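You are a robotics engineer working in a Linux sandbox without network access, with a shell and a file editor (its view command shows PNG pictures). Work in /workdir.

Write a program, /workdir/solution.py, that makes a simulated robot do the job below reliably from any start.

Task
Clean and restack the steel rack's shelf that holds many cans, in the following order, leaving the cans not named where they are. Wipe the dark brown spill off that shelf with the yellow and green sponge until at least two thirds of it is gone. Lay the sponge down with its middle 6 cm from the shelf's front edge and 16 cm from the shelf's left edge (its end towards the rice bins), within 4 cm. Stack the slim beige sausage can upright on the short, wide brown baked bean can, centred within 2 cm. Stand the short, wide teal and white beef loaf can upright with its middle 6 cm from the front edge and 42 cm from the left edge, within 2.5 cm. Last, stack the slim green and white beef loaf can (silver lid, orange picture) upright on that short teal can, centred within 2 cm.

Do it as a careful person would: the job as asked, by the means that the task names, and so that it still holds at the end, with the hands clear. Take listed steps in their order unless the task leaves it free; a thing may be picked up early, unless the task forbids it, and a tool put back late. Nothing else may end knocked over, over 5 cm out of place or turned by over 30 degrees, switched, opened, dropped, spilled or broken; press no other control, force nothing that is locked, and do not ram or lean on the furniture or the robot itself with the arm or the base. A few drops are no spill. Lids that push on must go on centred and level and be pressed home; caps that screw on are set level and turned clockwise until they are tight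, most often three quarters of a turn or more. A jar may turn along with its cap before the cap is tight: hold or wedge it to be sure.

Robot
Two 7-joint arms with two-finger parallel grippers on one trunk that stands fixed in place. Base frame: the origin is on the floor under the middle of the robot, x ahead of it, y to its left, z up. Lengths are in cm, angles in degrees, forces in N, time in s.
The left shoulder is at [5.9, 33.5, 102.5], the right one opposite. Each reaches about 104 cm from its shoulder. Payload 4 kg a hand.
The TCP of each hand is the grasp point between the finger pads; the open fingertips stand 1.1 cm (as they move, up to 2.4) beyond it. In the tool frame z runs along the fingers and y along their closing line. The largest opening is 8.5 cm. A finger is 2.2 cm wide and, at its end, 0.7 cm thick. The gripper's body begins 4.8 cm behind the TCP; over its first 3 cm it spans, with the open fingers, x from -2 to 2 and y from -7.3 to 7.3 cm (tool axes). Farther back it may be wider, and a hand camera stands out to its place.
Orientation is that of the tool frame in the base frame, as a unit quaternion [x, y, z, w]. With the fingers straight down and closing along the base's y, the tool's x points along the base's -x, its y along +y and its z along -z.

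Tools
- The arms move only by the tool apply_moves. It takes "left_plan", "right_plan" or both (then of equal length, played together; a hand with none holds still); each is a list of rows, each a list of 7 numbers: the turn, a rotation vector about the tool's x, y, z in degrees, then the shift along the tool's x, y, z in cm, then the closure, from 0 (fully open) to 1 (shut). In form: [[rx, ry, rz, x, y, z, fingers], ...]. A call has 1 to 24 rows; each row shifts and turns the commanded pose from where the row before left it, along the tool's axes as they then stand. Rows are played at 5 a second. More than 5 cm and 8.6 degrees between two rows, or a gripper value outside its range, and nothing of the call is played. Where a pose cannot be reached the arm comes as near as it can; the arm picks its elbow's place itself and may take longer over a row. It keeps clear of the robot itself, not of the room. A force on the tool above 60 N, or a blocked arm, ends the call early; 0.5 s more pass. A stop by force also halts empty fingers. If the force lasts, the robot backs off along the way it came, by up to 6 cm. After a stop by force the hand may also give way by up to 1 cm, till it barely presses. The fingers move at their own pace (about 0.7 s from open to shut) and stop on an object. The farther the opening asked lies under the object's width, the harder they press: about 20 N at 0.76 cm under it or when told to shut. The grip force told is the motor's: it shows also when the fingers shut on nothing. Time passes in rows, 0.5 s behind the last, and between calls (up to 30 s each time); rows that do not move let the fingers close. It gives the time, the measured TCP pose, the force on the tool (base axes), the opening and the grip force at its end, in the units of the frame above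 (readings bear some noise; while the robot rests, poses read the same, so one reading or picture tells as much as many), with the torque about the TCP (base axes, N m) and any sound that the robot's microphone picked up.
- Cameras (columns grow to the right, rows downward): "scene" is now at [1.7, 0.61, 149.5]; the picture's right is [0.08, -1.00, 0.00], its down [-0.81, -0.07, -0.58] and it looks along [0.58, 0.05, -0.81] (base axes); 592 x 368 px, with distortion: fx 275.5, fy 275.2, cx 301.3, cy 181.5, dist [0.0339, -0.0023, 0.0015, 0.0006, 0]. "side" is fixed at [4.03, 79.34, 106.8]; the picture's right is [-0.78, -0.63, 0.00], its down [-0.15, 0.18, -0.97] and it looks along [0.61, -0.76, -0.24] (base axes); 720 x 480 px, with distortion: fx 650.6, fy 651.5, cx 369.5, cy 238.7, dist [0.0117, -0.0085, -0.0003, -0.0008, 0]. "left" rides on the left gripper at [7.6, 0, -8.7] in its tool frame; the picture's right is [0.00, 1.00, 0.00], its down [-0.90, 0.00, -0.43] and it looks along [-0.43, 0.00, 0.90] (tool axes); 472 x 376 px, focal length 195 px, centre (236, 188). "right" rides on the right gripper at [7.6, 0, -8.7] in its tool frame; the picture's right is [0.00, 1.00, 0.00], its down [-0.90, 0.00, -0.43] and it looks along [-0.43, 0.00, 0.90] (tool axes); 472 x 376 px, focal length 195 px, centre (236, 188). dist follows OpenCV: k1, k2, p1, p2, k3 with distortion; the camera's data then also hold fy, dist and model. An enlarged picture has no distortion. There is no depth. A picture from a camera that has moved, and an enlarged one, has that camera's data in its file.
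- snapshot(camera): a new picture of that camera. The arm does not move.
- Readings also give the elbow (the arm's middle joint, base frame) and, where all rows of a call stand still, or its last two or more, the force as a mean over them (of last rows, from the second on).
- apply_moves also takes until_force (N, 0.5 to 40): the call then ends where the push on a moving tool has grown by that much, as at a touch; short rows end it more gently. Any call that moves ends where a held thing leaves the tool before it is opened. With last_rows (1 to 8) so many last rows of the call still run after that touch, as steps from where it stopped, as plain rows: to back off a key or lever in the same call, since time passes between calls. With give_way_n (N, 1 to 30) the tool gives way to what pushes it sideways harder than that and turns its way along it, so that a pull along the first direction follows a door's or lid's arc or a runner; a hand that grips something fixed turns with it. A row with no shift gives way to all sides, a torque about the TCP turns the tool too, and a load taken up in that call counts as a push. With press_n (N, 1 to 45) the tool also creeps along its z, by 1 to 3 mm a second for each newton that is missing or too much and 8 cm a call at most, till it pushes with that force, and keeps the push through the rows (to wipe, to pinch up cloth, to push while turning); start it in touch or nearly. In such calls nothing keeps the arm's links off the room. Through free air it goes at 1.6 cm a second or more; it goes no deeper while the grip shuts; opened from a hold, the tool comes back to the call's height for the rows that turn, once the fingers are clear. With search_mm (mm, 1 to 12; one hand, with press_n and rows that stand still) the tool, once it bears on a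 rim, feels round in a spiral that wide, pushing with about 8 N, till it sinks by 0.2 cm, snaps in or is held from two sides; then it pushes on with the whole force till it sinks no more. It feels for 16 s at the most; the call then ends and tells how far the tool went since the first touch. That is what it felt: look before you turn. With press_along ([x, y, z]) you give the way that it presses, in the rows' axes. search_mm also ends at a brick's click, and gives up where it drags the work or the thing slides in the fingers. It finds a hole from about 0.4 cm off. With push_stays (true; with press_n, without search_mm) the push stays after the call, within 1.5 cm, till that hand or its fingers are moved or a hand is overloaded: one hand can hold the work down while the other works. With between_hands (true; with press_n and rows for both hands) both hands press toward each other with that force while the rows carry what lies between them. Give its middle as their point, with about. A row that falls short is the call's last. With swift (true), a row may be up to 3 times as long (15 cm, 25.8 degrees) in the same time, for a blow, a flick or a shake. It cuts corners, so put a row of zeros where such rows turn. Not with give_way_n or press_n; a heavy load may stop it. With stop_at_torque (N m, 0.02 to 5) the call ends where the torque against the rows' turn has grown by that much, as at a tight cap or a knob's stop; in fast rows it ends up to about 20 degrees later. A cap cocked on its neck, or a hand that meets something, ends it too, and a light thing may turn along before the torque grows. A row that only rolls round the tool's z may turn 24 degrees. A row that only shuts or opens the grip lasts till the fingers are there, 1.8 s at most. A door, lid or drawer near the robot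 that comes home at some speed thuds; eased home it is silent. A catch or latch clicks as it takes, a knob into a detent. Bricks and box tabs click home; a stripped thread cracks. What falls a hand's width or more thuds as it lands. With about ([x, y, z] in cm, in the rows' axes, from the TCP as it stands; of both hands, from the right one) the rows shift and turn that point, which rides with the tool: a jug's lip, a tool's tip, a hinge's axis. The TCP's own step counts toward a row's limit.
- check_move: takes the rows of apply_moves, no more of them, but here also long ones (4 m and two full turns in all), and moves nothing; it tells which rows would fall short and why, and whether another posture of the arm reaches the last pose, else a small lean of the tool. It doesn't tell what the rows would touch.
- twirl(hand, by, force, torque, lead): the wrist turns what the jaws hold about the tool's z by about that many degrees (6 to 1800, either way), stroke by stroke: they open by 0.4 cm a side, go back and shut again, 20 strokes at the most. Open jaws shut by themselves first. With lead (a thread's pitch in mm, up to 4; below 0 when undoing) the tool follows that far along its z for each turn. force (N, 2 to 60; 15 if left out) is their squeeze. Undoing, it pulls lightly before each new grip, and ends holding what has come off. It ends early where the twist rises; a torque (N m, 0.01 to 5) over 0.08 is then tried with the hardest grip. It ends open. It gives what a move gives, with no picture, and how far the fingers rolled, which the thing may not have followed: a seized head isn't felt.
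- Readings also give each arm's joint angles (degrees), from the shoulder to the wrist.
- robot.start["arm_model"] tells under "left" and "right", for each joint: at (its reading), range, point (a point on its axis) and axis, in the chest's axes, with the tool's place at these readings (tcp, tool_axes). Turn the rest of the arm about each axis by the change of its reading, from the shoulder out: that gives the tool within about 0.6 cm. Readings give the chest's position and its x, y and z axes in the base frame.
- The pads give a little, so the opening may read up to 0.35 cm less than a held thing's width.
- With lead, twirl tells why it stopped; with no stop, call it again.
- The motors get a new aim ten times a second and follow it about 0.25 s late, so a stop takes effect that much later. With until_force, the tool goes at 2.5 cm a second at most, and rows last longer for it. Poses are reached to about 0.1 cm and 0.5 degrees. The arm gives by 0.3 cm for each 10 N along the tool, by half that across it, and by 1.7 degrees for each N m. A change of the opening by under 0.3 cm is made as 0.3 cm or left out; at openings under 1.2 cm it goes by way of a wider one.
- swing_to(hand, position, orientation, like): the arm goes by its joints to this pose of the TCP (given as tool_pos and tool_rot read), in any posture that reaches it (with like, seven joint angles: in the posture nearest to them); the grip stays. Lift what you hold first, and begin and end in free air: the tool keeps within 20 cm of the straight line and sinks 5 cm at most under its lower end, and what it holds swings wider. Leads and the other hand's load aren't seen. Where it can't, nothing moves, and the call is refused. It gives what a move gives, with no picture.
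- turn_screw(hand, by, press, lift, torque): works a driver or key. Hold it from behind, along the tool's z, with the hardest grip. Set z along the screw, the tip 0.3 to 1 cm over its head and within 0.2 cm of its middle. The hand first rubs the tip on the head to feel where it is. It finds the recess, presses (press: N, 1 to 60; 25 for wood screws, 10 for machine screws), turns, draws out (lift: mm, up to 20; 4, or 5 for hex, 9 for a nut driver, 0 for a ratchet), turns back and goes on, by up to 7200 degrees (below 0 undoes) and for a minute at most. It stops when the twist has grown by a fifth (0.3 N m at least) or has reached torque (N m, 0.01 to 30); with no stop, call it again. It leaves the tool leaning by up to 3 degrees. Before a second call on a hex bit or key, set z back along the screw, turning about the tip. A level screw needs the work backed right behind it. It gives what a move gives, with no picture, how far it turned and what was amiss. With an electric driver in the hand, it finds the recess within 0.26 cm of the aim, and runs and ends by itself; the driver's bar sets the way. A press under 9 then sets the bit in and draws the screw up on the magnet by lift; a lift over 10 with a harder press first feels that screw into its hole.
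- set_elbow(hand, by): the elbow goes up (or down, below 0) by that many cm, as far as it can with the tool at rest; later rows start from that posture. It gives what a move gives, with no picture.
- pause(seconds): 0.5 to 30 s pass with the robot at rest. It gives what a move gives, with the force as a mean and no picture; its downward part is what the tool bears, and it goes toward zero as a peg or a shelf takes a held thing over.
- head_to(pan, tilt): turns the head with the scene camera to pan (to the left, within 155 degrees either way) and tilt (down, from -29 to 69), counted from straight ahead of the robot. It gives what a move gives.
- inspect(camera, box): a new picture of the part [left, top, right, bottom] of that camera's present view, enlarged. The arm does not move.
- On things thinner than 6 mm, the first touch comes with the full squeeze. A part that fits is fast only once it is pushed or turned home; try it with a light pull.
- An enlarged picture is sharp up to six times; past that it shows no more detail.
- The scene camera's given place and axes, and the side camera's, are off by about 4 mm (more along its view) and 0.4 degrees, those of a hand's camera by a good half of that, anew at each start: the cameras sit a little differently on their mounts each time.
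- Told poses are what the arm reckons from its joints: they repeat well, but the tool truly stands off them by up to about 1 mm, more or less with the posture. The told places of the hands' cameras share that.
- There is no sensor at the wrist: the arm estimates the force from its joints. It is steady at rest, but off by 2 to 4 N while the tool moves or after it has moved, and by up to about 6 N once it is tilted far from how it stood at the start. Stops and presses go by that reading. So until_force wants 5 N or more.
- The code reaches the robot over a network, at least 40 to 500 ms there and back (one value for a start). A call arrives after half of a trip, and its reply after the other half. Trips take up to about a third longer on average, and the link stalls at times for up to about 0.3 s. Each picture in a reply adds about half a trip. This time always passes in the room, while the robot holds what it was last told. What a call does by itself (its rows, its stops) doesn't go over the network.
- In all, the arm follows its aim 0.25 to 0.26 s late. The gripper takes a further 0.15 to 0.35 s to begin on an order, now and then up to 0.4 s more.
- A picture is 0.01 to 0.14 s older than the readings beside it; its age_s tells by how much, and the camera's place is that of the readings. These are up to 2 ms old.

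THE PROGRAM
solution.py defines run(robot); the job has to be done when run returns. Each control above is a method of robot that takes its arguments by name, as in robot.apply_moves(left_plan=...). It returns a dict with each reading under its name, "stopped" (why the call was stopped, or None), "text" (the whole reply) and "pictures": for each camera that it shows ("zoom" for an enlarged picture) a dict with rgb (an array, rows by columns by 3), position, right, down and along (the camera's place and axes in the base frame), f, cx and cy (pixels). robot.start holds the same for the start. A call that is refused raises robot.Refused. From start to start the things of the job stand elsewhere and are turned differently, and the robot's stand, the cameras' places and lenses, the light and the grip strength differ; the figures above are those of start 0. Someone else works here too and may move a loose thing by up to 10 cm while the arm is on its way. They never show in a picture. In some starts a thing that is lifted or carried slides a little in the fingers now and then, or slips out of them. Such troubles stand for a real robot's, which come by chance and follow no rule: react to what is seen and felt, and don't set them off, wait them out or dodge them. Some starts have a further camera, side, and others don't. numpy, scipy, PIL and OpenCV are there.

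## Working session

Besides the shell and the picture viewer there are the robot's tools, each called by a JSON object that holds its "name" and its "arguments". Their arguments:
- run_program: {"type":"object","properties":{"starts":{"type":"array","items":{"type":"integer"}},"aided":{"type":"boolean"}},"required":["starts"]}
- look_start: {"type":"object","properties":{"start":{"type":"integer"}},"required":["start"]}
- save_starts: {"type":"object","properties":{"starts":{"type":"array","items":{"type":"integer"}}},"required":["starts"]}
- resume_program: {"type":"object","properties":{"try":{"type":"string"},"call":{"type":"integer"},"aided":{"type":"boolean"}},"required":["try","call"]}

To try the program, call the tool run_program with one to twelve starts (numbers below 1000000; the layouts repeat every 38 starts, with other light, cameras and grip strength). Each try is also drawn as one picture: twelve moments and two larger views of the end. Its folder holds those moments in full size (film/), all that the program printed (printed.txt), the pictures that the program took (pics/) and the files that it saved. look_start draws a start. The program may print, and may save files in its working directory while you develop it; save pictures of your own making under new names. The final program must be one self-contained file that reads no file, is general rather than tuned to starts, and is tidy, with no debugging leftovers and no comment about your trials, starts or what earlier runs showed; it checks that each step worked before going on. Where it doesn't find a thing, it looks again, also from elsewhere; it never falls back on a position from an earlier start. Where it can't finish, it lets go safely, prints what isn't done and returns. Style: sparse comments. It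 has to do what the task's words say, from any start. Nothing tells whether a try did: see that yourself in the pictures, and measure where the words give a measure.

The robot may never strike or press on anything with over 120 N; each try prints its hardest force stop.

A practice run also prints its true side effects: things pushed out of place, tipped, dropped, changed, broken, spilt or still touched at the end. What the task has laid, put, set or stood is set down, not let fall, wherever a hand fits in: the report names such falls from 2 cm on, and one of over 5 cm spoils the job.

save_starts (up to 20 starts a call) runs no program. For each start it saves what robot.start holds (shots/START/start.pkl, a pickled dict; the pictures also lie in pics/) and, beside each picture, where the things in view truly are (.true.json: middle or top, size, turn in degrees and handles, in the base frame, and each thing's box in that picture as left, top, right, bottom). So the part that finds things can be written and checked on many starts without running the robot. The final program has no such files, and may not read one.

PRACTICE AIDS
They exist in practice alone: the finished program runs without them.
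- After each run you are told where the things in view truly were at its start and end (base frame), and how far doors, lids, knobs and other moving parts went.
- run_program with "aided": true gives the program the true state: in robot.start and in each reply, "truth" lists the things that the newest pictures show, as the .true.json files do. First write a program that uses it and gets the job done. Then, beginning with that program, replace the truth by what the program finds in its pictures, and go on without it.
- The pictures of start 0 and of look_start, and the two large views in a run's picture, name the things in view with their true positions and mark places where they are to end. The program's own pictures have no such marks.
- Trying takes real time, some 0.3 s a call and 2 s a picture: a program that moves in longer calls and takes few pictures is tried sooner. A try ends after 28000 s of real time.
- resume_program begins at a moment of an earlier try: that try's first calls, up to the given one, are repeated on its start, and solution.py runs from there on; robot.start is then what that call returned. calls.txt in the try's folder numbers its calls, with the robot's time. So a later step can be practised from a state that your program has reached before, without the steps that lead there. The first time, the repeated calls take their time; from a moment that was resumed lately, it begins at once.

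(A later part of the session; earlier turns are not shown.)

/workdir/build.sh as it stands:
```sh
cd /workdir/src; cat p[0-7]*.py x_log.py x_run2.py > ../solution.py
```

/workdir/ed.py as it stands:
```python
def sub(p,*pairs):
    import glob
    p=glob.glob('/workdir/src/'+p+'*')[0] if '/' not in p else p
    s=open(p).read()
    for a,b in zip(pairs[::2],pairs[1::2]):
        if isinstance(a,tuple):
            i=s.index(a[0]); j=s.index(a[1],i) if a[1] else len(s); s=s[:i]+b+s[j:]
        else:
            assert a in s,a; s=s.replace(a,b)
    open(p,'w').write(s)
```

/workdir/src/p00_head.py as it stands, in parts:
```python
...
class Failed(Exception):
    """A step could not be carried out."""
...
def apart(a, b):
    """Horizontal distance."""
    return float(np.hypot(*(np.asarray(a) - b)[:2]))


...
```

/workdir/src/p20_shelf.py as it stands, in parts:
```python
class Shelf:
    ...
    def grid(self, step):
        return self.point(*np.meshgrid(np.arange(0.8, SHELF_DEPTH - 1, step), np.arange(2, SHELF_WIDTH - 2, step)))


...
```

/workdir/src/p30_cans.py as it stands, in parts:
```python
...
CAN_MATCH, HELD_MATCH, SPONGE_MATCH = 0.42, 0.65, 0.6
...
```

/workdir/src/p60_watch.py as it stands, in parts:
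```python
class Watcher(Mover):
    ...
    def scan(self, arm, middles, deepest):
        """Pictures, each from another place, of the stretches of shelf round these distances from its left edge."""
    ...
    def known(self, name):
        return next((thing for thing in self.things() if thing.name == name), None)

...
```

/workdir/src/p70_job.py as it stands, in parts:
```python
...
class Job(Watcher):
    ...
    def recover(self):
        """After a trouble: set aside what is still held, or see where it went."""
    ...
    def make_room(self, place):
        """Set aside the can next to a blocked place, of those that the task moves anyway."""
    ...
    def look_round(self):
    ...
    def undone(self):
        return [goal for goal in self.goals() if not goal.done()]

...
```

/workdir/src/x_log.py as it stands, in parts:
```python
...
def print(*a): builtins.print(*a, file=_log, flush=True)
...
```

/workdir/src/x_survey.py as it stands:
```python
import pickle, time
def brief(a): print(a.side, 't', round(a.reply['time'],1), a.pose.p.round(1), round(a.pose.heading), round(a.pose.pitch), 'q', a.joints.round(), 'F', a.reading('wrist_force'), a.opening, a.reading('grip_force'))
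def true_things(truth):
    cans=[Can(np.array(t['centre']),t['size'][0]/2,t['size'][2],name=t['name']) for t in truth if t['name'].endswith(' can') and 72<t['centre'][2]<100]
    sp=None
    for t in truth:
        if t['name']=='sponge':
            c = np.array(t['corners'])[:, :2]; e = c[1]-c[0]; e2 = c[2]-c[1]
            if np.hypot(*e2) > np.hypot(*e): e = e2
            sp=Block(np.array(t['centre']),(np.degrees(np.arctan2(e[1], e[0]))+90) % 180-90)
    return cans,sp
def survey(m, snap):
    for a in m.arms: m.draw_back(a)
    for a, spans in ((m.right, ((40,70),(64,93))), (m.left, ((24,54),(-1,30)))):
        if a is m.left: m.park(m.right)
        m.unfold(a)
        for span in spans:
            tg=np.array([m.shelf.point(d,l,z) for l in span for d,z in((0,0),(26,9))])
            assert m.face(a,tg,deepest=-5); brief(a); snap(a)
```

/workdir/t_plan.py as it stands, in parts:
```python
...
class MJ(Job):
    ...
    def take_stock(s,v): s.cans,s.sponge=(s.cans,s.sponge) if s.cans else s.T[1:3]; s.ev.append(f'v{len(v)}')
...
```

```bash
cd /workdir && sed -n '/STEP sausage/,/STEP teal/p' runs/013_start21/log.txt | sed 's/ q \[.*\] F/ F/' | cut -c1-165 | grep -v "set_e\|sponge"; cat src/p20_shelf.py | head -30
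```

```text
STEP sausage can
  #56 135s(6) apply l 16 [51.9 17.8 82.3] -48 18 F [1.9, 3.9, -2.7] 8.51 0.0  
  #58 139s(3) apply r 11 [ 54.4 -15.9  78.7] -30 13 F [-1.6, 0.6, -0.2] 8.51 0.1  
      true move sausage can [ 61.3 -19.8  76.6] -> [ 69.7 -15.5  76.6] 0
    glance r 16 GONE [('sausage can', [11.3, 69.6, 4.4])] sa [-8.3 -4.3] te [0.2 0.2]
  #60 141s(2) apply r 5 [ 41.1 -18.1  85.2] -24 35 F [1.0, 0.6, 1.3] 8.51 0.1  
  #63 144s(2) apply r 3 [ 41.  -10.2  82.2] -12 26 F [-0.5, -0.9, 0.0] 8.51 0.0  
  #66 146s(2) apply r 3 [44.6 -2.3 82.2] 0 35 F [0.7, -0.6, -1.5] 8.51 0.0  
    STOCK 3 views 12 cans; shelf [49.9  49.73 72.2 ] 0.12 baked 0.57/0.16 [0.2 0.1 0. ] green 0.21/-0.00 [ 0.1 -0.   0. ] teal  0.27/0.00 [0.2 0.2 0. ] sausa 0.37/0.
    TROUBLE no free way to take the sausage can
STEP ROOM
STEP sausage can
  #69 157s(11) apply r 16 [ 64.2 -18.   82.1] 24 27 F [0.2, -1.0, -2.1] 6.44 0.0  
    glance r 20  ba [ 0.1 -0. ] te [0.2 0.2] sa [ 0.3 -0. ]
  #71 160s(4) apply r 5 [ 69.2 -15.9  79.2] 20 27 F [0.6, -1.1, -1.4] 6.44 0.1  
    glance r 21  ba [ 0.1 -0. ] te [0.2 0.2] sa [0.1 0. ]
  #73 163s(3) apply r 2 [ 69.2 -16.   79.2] 20 27 F [1.6, -1.5, -1.3] 5.41 24.1  
  #75 164s(2) apply r 2 [ 69.1 -15.9  80.9] 20 27 F [1.7, -1.3, -4.5] 5.41 23.4  
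      true move sausage can [ 69.8 -15.7  76.6] -> [ 69.7 -15.7  78.4] 0
    held fit 1.62 foot moved [ 0.01 -0.02  0.04] axis [0. 0. 1.] err [ 0.1  0.1 -0.1] -> [ 0.1  0.  -0. ]
  #77 168s(6) apply l 10 [51.9  1.7 82.2] -36 35 F [0.8, 4.1, -2.7] 8.51 0.1  
    glance l 24  
  #79 170s(4) apply r 9 [ 55.3 -16.1  80.9] -12 27 F [1.3, 0.8, -2.0] 5.41 23.6  
      true move sausage can [ 69.8 -15.7  78.4] -> [ 56.  -16.2  78.4] 0
    held fit 1.27 foot moved [-0.08  0.02  0.01] axis [ 0.01 -0.01  1.  ] err [ 0. -0. -0.] -> [ 0.  0. -0.]
    glance l 26  
  #82 172s(2) apply r 1 [ 55.3 -16.1  80.9] -12 26 F [0.8, 0.2, -2.2] 5.41 23.6  
  #83 175s(5) apply r 15 [ 55.5 -16.2  79.2] -12 26 F [-0.2, 0.8, -0.3] 5.41 23.3 stopped in row 12 (right hand): the force on the tool changed by as much as was ask
  #84 177s(3) apply r 2 [ 55.5 -16.2  79.2] -12 26 F [-0.1, 0.7, 0.3] 8.51 0.1  
  #85 178s(3) apply r 6 [ 47.9 -14.6  79.2] -12 26 F [0.9, -0.7, 0.2] 8.51 0.1  
      true move sausage can [ 56.  -16.2  78.4] -> [ 56.2 -16.4  76.6] 0
    glance r 27  sa [-0.2  0.1]
STEP sausage can
  #87 182s(3) apply l 6 [52.   5.7 82.2] -48 18 F [0.2, 3.4, -2.9] 8.51 0.1  
  #88 183s(1) apply r 3 [ 50.4 -16.3  79.6] 0 13 F [0.2, -0.9, -1.0] 8.51 0.1  
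    glance r 28  sa [ 0.2 -0.1]
  #90 186s(4) apply r 5 [ 56.5 -16.5  76.8] 0 13 F [0.4, -1.1, -0.8] 8.51 0.0  
    glance r 29  ba [0.2 0.1] te [ 0.2 -0.1] sa [0.1 0. ]
  #92 188s(3) apply r 2 [ 56.4 -16.5  76.8] 0 13 F [0.4, -1.0, -0.7] 5.41 24.2  
  #94 189s(2) apply r 2 [ 56.4 -16.5  78.6] 0 13 F [1.5, 0.4, -4.6] 5.41 23.8  
      true move sausage can [ 56.2 -16.5  76.6] -> [ 56.2 -16.5  78.4] 0
    held fit 1.65 foot moved [-0.04  0.    0.  ] axis [ 0. -0.  1.] err [ 0.1 -0.  -0. ] -> [ 0.1 -0.  -0. ]
    glance l 32  
  #97 192s(3) apply r 6 [ 61.  -12.7  85.9] 3 13 F [-0.1, -0.3, -0.2] 0.48 2.0 stopped in row 6 (right hand): the held thing left the tool; the commanded pose is now
    TROUBLE stopped in row 6 (right hand): the held thing left the tool; the commanded pose is now the measured one
  #99 196s(2) apply r 2 [ 61.  -12.7  85.9] 3 13 F [0.0, -0.3, -0.2] 8.51 0.0  
  #100 198s(3) apply r 6 [ 41.  -10.3  82.2] -12 26 F [0.9, 0.3, 0.9] 8.51 0.1  
      true move sausage can [ 56.2 -16.5  78.3] -> [ 59.  -14.3  76.6] 0
  #102 200s(2) apply r 3 [37.1 -2.2 82.2] -1 26 F [1.4, -1.0, -0.1] 8.51 0.0  
  #104 201s(2) apply r 3 [37.   5.7 85.2] 12 35 F [0.5, -0.7, -0.3] 8.51 0.1  
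    STOCK 3 views 12 cans; shelf [49.9  49.73 72.2 ] 0.12 baked 0.56/0.15 [0.2 0.1 0. ] green 0.19/-0.00 [ 0.1 -0.   0. ] teal  0.30/0.00 [ 0.2 -0.1  0. ] sausa 0.43
STEP sausage can
  #107 207s(5) apply l 6 [52.  13.8 82.2] -60 18 F [-0.2, 4.8, -3.0] 8.51 0.0  
  #108 210s(3) apply r 10 [ 56.  -14.9  81.5] 12 13 F [-0.3, 0.1, -1.1] 8.51 0.1  
    glance r 36  ba [0.2 0.1] te [ 0.3 -0. ] sa [ 0.1 -0.1]
  #110 214s(3) apply r 5 [ 59.1 -14.5  76.7] 12 13 F [0.7, -0.8, -1.3] 8.51 0.0  
    glance r 37  ba [0.2 0.1] te [ 0.3 -0. ] sa [0.2 0. ]
  #112 216s(3) apply r 2 [ 59.1 -14.5  76.7] 12 13 F [1.2, -1.2, -0.5] 5.41 23.1  
  #114 217s(2) apply r 2 [ 59.1 -14.6  78.5] 12 13 F [1.2, 0.0, -4.1] 5.41 23.5  
      true move sausage can [ 59.1 -14.5  76.6] -> [ 59.1 -14.5  78.5] 0
    held fit 1.56 foot moved [-0.02 -0.    0.02] axis [0. 0. 1.] err [ 0.1  0.  -0. ] -> [ 0.1  0.  -0. ]
    glance l 40  
  #117 220s(3) apply r 7 [ 60.2 -13.4  87.2] 12 13 F [1.9, -2.1, -3.1] 5.41 23.5  
      true move sausage can [ 59.1 -14.5  78.4] -> [ 60.2 -13.4  87.1] 0
    held fit 1.18 foot moved [ 0.   -0.05  0.04] axis [-0.  0.  1.] err [ 0.2  0.1 -0. ] -> [0.2 0.  0. ]
    glance l 42  
  #120 223s(3) apply r 6 [67.3 -7.4 87.1] 12 13 F [1.6, -1.1, -3.8] 5.41 23.8  
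      true move sausage can [ 60.2 -13.5  87.1] -> [67.2 -7.4 87. ] 0
    held fit 1.43 foot moved [-0.04 -0.01 -0.02] axis [0. 0. 1.] err [0.2 0.1 0. ] -> [0.2 0.1 0. ]
    glance l 44  
  #123 225s(1) apply r 1 [67.4 -7.4 87.2] 12 13 F [1.4, -0.5, -3.8] 5.41 22.9  
  #124 230s(7) apply r 21 [67.3 -7.5 84.2] 12 13 F [1.5, 0.1, -1.2] 5.41 23.2 stopped in row 19 (right hand): the force on the tool changed by as much as was asked; 
  #125 231s(2) apply r 2 [67.2 -7.5 84.2] 12 13 F [2.0, -0.2, -1.5] 8.51 0.0  
  #126 233s(2) apply r 6 [59.8 -9.  84.1] 12 13 F [2.2, -1.8, -1.4] 8.51 0.0  
      true move sausage can [67.3 -7.4 87. ] -> [67.2 -7.5 84.1] 0
    glance r 45  ba [0.  0.1] sa [0.2 0.2]
STEP teal beef loaf can

class Shelf:
    """The can shelf, given by its front left corner and its turn."""

    def __init__(self, x, y, yaw=0.0):
        self.corner, self.yaw = np.array([x, y, SHELF_HEIGHT]), yaw
        self.axes = np.array([level(yaw), level(yaw - 90), UP])

    def point(self, depth, across, height=0.0):
        return self.corner + np.stack(np.broadcast_arrays(depth, across, height), -1) @ self.axes

    def local(self, points):
        return (np.asarray(points) - self.corner) @ self.axes.T

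    def grid(self, step):
        return self.point(*np.meshgrid(np.arange(0.8, SHELF_DEPTH - 1, step), np.arange(2, SHELF_WIDTH - 2, step)))


def rack_outline(levels, spacing):
    """Points on the rack's long edges and their directions, in the shelf's axes."""
    low, high = min(levels) * SHELF_PITCH - 10, max(max(levels), 0.8) * SHELF_PITCH
    lines = [((-0.3, across, low), (-0.3, across, high))
             for across in (-0.3, POST, SHELF_WIDTH - POST, SHELF_WIDTH + 0.3)]
    for top in np.array(levels) * SHELF_PITCH:
        lines += [((0, POST, z), (0, SHELF_WIDTH - POST, z)) for z in (top, top - BEAM)]
        if 0 <= top <= SHELF_PITCH:
            lines += [((POST, across, top), (SHELF_DEPTH - POST, across, top)) for across in (0, SHELF_WIDTH)]
            lines.append(((SHELF_DEPTH, POST, top), (SHELF_DEPTH, SHELF_WIDTH - POST, top)))
    points, tangents = [], []
    for a, b in np.array(lines):
```

```bash
cd /workdir && python - <<'E'
from ed import sub
sub('p25',('        if distance < 1.25 * self.seen_from','    @property'),'''        if apart(middle, self.middle) > distance / 20:
            self.seen_from = distance
        if distance < 1.2 * self.seen_from:
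            self.middle, self.seen_from = middle, min(distance, self.seen_from)

''')
sub('p30','CAN_MATCH, HELD_MATCH, SPONGE_MATCH = 0.42, 0.65, 0.6','CAN_MATCH, KNOWN_CAN_MATCH, HELD_MATCH, SPONGE_MATCH = 0.42, 0.33, 0.65, 0.6',
 'def confirm(views, can, least=CAN_MATCH):','def confirm(views, can, least=KNOWN_CAN_MATCH):',
 'or confirm(views, can):','or confirm(views, can, KNOWN_CAN_MATCH if can.name else CAN_MATCH):',
 'shelf.grid(0.6), size','shelf.grid(0.6)[:, :-2], size')
sub('p60','confirm([view], can, CAN_MATCH * (1 if can.name else 0.7))','confirm([view], can)')
sub('p70',('    def undone(self)','    def let_go'),'''    def progress(self):
        """How many of the goals are met, counted from the first."""
        return len(list(itertools.takewhile(lambda goal: goal.done(), self.goals())))

    def look_over(self):
        """Draw both hands out of the shelf and look it over from there."""
        self.take_stock(self.scan(self.right, (58, 70), -5) + self.scan(self.left, (34, 22), -5))

    def work(self):
        """Attend to the first goal that is not met, until a last look shows that all are."""
        self.look_round()
        goals, attempts, trouble = self.goals(), Counter(), None
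        while max(attempts.values(), default=0) < self.ATTEMPTS:
            attempts[self.progress()] += 1
            try:
                if trouble:
                    self.recover()
                if isinstance(trouble, Blocked):
                    self.make_room(trouble.place)
                trouble = None
                if self.progress() < max(attempts):
                    self.look_over()
                if self.progress() < len(goals):
                    goals[self.progress()].attempt()
                if self.progress() == len(goals):
                    self.look_over()
                if self.progress() == len(goals):
                    return
            except (Failed, self.robot.Refused) as failure:
                trouble = failure
        raise Failed(trouble or "it did not come out right")

''','''        print(f"Stopped: {trouble}. Not done: {'; '.join(goal.words for goal in job.undone()) or 'the last check'}.")''',
'''        undone = [goal.words for goal in job.goals() if not goal.done()] or ["the last check"]
        print(f"Stopped: {trouble}. Not done: {'; '.join(undone)}.")''',
'self.known(base).top, 1.4)','self.known(base).top, 1.6)','2.2, 3.0)','2.2, 3.3)','1.2, 1.8)','1.2, 2.0)')
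sub('x_run2',('    def last_look','    def record'),'''    def look_over(s):
        print('STEP LL'); super().look_over(); print('    PROGRESS', s.progress())
''')
E
cat src/p35_sponge.py src/p10_view.py; sed -n 30,70p src/p20_shelf.py; grep -h "^    sponge" runs/01[23]*/log.txt | awk '{gsub(/[\[\]]/," "); if ($2<0.8 && $2>=0.55) print $2,$3,$4,$7,$8}' | sort -n | tr '\n' ';'
```

```text
def sponge_faces():
    """Points on the sponge's top and sides, their outward directions and whether they are green."""
    half = np.array(SPONGE_SIZE) / 2
    spots = [(x, y, 1, 0, 0, 1) for x in np.linspace(-0.98, 0.98, 20) for y in np.linspace(-0.97, 0.97, 14)]
    for side, z in itertools.product((-1, 1), (-0.9, -0.6, -0.3, 0, 0.3, 0.75)):
        spots += [(x, side, z, 0, side, 0) for x in np.linspace(-0.97, 0.97, 16)]
        spots += [(side, y, z, side, 0, 0) for y in np.linspace(-0.95, 0.95, 11)]
    spots = np.array(spots)
    return spots[:, :3] * half, spots[:, 3:], spots[:, 2] > 0.5


def sponge_colours(view, points):
    hue, saturation, value = view.colours(points)
    return (between(hue, 105, 165) & (saturation > 0.13) & between(value, 0.3, 1.4),
            between(hue, 36, 62) & (saturation > 0.42) & (value > 0.5))


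def sponge_match(views, rows, faces):
    """For sponges given as (x, y, yaw): the share of their faces in view that has the right colour."""
    turns = Rotation.from_euler("z", rows[:, 2:], degrees=True).as_matrix().transpose(0, 2, 1)
    middles = np.column_stack([rows[:, :2], np.full(len(rows), SHELF_HEIGHT + SPONGE_SIZE[2] / 2)])
    points, outward = middles[:, None] + faces[0] @ turns, faces[1] @ turns
    right = count = 0
    for view in views:
        weights = np.maximum((unit(view.eye - points) * outward).sum(-1), 0) * view.sees(points)
        right += (weights * np.where(faces[2], *sponge_colours(view, points))).sum(1)
        count += weights.sum(1)
    return right / np.maximum(count + 0.01 * len(faces[0]), 0.2 * len(faces[0]))


def find_sponge(views, shelf):
    tops = shelf.grid(1.0) + UP * SPONGE_SIZE[2]
    greenness = sum(cv2.blur(1.0 * (sponge_colours(view, tops)[0] & view.sees(tops)), (5, 5)) for view in views)
    places = tops.reshape(-1, 3)[np.argsort(-greenness.ravel())[:120]]
    rows = np.array([(x, y, yaw) for x, y, _ in places for yaw in range(-90, 90, 15)])
    faces = sponge_faces()
    coarse = sponge_match(views, rows, [part[::5] for part in faces])
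    fits = [climb(lambda batch: sponge_match(views, batch, faces), rows[i], (0.5, 0.5, 6), 3)
            for i in np.argsort(-coarse)[:4]]
    (x, y, yaw), match = max(fits, key=lambda fit: fit[1])
    return Block(np.array([x, y, SHELF_HEIGHT + SPONGE_SIZE[2] / 2]), yaw), match


SPILL_CELL = 0.25


def stains(views, shelf, things):
    """The cells of the shelf's grid that look stained, and those that show at all."""
    cells = shelf.grid(SPILL_CELL)
    free = np.all([thing.distance(cells) > 0.6 for thing in things], 0)
    stained = shown = 0
    for view in views:
        hue, saturation, value = view.colours(cells)
        seen = view.sees(cells) & free
        bare = cv2.blur(1.0 * seen * np.clip(value, 0.7, 1.4), (71, 71)) / (cv2.blur(1.0 * seen, (71, 71)) + 1e-6)
        brown, glossy = (hue < 40) & (saturation > 0.42), (hue < 14) | (hue > 280)
        stained += seen & between(value / (bare + 1e-6), 0.25, 0.88) & (brown | glossy)
        shown += seen
    mask = ((stained > 0) & (2 * stained >= shown)).astype(np.uint8)
    mask = cv2.morphologyEx(cv2.medianBlur(mask, 3), cv2.MORPH_OPEN, np.ones((4, 4), np.uint8))
    return mask > 0, shown > 0


def find_spill(views, shelf, things):
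    """The cells of the largest stain, or None."""
    mask = cv2.morphologyEx(stains(views, shelf, things)[0].astype(np.uint8), cv2.MORPH_CLOSE, np.ones((5, 5)))
    count, labels, stats, _ = cv2.connectedComponentsWithStats(mask)
    areas = stats[1:, cv2.CC_STAT_AREA] * SPILL_CELL ** 2
    return labels == 1 + np.argmax(areas) if count > 1 and areas.max() > 8 else None

BALL = unit(np.array([way for way in itertools.product((-1.0, 0.0, 1.0), repeat=3) if any(way)]))


class View:
    """A picture with its camera; the balls and the cargo mark the robot and what it holds."""

    def __init__(self, pic, balls=(), cargo=()):
        self.pic = pic
        self.rgb = np.asarray(pic["rgb"], np.float32)
        self.eye = np.asarray(pic["position"], float)
        self.axes = np.array([pic["right"], pic["down"], pic["along"]], float)
        self.gain, self.edge_maps, self.texture_maps = np.ones(3), {}, {}
        self.robot_depth = np.full(self.rgb.shape[:2], 999, np.float32)
        for ball in sorted(balls, key=lambda ball: -np.linalg.norm(ball[:3] - self.eye)):
            if (ball[:3] - self.eye) @ self.axes[2] > ball[3] + 1:
                self.paint(self.robot_depth, ball[:3] + (ball[3] + 0.2) * BALL, 0)
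        self.hide_behind(cargo)
        self.robot_depth = self.depth

    def paint(self, image, points, value, grow=1):
        hull = cv2.convexHull(np.clip(np.round(self.project(points)), -3000, 3000).astype(np.int32))
        cv2.fillConvexPoly(image, hull, float(value))
        cv2.polylines(image, [hull], True, float(value), grow)

    def hide_behind(self, things):
        self.depth = self.robot_depth.copy()
        for thing in things:
            if (thing.middle - self.eye) @ self.axes[2] > 3:
                layer = np.full_like(self.depth, 999)
                self.paint(layer, thing.outline(), apart(thing.middle, self.eye), 3)
                self.depth = np.minimum(self.depth, layer)

    def sees(self, points):
        uv = self.project(points)
        depth = self.read(self.depth, uv, cv2.INTER_NEAREST)
        return self.shows(uv, 2) & (np.linalg.norm((points - self.eye)[..., :2], axis=-1) < depth)

    def project(self, points):
        pic = self.pic
        local = (np.asarray(points, float) - self.eye) @ self.axes.T
        depth = np.maximum(local[..., 2], 0.05)
        x, y = local[..., 0] / depth, local[..., 1] / depth
        if pic.get("dist") is not None:
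            k1, k2, p1, p2, k3 = pic["dist"]
            r2 = np.minimum(x * x + y * y, 4.0)
            gain = 1 + r2 * (k1 + r2 * (k2 + r2 * k3))
            x, y = (x * gain + 2 * p1 * x * y + p2 * (r2 + 2 * x * x),
                    y * gain + 2 * p2 * x * y + p1 * (r2 + 2 * y * y))
        return np.stack([pic["cx"] - 0.5 + pic["f"] * x,
                         pic["cy"] - 0.5 + pic.get("fy", pic["f"]) * y], -1)

    def shows(self, uv, border=1):
        rows, cols = self.rgb.shape[:2]
        return ((uv[..., 0] >= border) & (uv[..., 0] <= cols - 1 - border)
                & (uv[..., 1] >= border) & (uv[..., 1] <= rows - 1 - border))

    @staticmethod
    def read(image, uv, mode=cv2.INTER_LINEAR):
        flat = np.clip(uv.reshape(-1, 2), -5, 5000).astype(np.float32)
        count = len(flat)
        flat = np.pad(flat, ((0, -count % 1024), (0, 0))).reshape(-1, 1024, 2)
        values = cv2.remap(image, flat, None, mode)
        return values.reshape(-1, *image.shape[2:])[:count].reshape(*uv.shape[:-1], *image.shape[2:])

    def balance(self, shelf):
        """Take out the camera's brightness and colour cast, going by the shelf's own colour."""
        points = shelf.grid(1.0)
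        points = points[self.sees(points)]
        if len(points) > 60:
            self.gain = SHELF_COLOUR / (np.median(self.read(self.rgb, self.project(points)), 0) + 1)

    def colours(self, points):
        """Hue in degrees, saturation, and brightness as a multiple of the shelf's."""
        rgb = self.read(self.rgb, self.project(points)) * self.gain / SHELF_COLOUR.max()
        hsv = cv2.cvtColor(rgb.reshape(1, -1, 3).astype(np.float32), cv2.COLOR_RGB2HSV)
        return np.moveaxis(hsv.reshape(rgb.shape), -1, 0)

    def texture(self, points, blur):
        """Fine detail of the brightness, with the local contrast taken out."""
        if blur not in self.texture_maps:
            image = 16 * np.sqrt(self.rgb.mean(2) + 6)
            detail = cv2.GaussianBlur(image, (0, 0), blur) - cv2.GaussianBlur(image, (0, 0), 3 * blur)
            self.texture_maps[blur] = detail / (cv2.GaussianBlur(np.abs(detail), (0, 0), 4 * blur) + 1.5)
        return self.read(self.texture_maps[blur], self.project(points))

    def edge_map(self, blur):
        """Locally normalised colour gradients, as vectors at twice their angle."""
        if not self.edge_maps:
            image = cv2.GaussianBlur(16 * np.sqrt(self.rgb + 6), (0, 0), 0.8)
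            gx, gy = (cv2.Scharr(image, cv2.CV_32F, *order) / 32 for order in ((1, 0), (0, 1)))
            xx, yy, xy = (gx * gx).mean(2), (gy * gy).mean(2), (gx * gy).mean(2)
            size = np.sqrt(xx + yy) + 1e-3
            scale = 0.6 * size + 0.6 * cv2.GaussianBlur(size, (0, 0), 3) + 1.0
            self.edge_maps[0] = np.dstack([xx - yy, 2 * xy]) / (size * scale)[..., None]
        if blur not in self.edge_maps:
            self.edge_maps[blur] = cv2.GaussianBlur(self.edge_maps[0], (0, 0), blur)
        return self.edge_maps[blur]

    def edges(self, points, tangents, blur=0):
        """How well picture edges run along the tangents at these points, and which points show."""
        uv = self.project(points)
        run = unit(self.project(points + 0.05 * tangents) - uv)
        found = self.read(self.edge_map(blur), uv)
        match = (found[..., 0] * (run[..., 1] ** 2 - run[..., 0] ** 2)
                 - found[..., 1] * 2 * run[..., 0] * run[..., 1])
        shown = self.sees(points)
        return match * shown, shown

    for a, b in np.array(lines):
        count = int(np.linalg.norm(b - a) / spacing) + 1
        points.append(np.linspace(a, b, count))
        tangents.append(np.tile(unit(b - a), (count, 1)))
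    return np.vstack(points), np.vstack(tangents)


def rack_match(views, outline, poses, blur):
    shelves = [Shelf(*pose) for pose in poses]
    axes = np.array([shelf.axes for shelf in shelves])
    points = np.array([shelf.corner for shelf in shelves])[:, None] + outline[0] @ axes
    return np.mean([view.edges(points, outline[1] @ axes, blur)[0].mean(1) for view in views], 0)


def find_shelf(views):
    """Search head pictures for the rack; gives the can shelf and how well it matches."""
    poses = np.array(list(itertools.product(np.arange(40, 85, 1.5), np.arange(25, 75, 1.5), (-8, -4, 0, 4, 8))))
    coarse = rack_match(views, rack_outline((-1, 0, 1, 2), 8), poses, 2.0)
    outline = rack_outline((-1, 0, 1, 2), 2)
    fits = [climb(lambda rows: rack_match(views, outline, rows, 0.7), poses[i], (0.8, 0.8, 1.0))
            for i in np.argsort(-coarse)[:25]]
    pose, match = max(fits, key=lambda fit: fit[1])
    return Shelf(*pose), match


def refine_shelf(views, shelf):
    """Fit the shelf to close pictures."""
    outline = rack_outline((0,), 1)
    nudges = np.arange(-3, 3.1, 0.5)
    poses = np.array([(shelf.corner[0] + x, shelf.corner[1] + y, shelf.yaw + yaw)
                      for x, y, yaw in itertools.product(nudges, nudges, (-1.2, 0, 1.2))])
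    coarse = rack_match(views, outline, poses, 2.0)
    fits = [climb(lambda rows: rack_match(views, outline, rows, 1.0), poses[i], (0.3, 0.3, 0.3), 3)
            for i in np.argsort(-coarse)[:3]]
    return Shelf(*max(fits, key=lambda fit: fit[1])[0])
0.56 5.3 16. -0. -0.1;0.56 6.4 15. 1.2 1.;0.57 6.2 16.5 0.9 -0.4;0.59 5.7 16.3 0.5 -0.3;0.6 7.4 16.1 1.8 -0.3;0.63 4.8 16.5 -0.4 -0.4;0.68 5. 16.1 -0.3 -0.2;0.71 4.8 16.4 -0.5 -0.5;0.74 4.9 16.5 -0.3 -0.4;
```

```bash
cd /workdir && sh build.sh && python t_plan.py 3 52 | cut -c1-200
```

```text
3 60  ok Pr v6 spL58/35<18,0 spL37/45 >6,16 saR-30/13 >17,57 teR0/20 >6,42 grL-18/13 >6,42 v4 15s 167s
52 65 spong[ 9. 17.] ok Pr v6 spL40/42<-30,0 spL-2/45 >6,16 saR-24/13 >16,60 teR0/20 >6,42 grL-12/13 >6,42 v4 27s 163s
```

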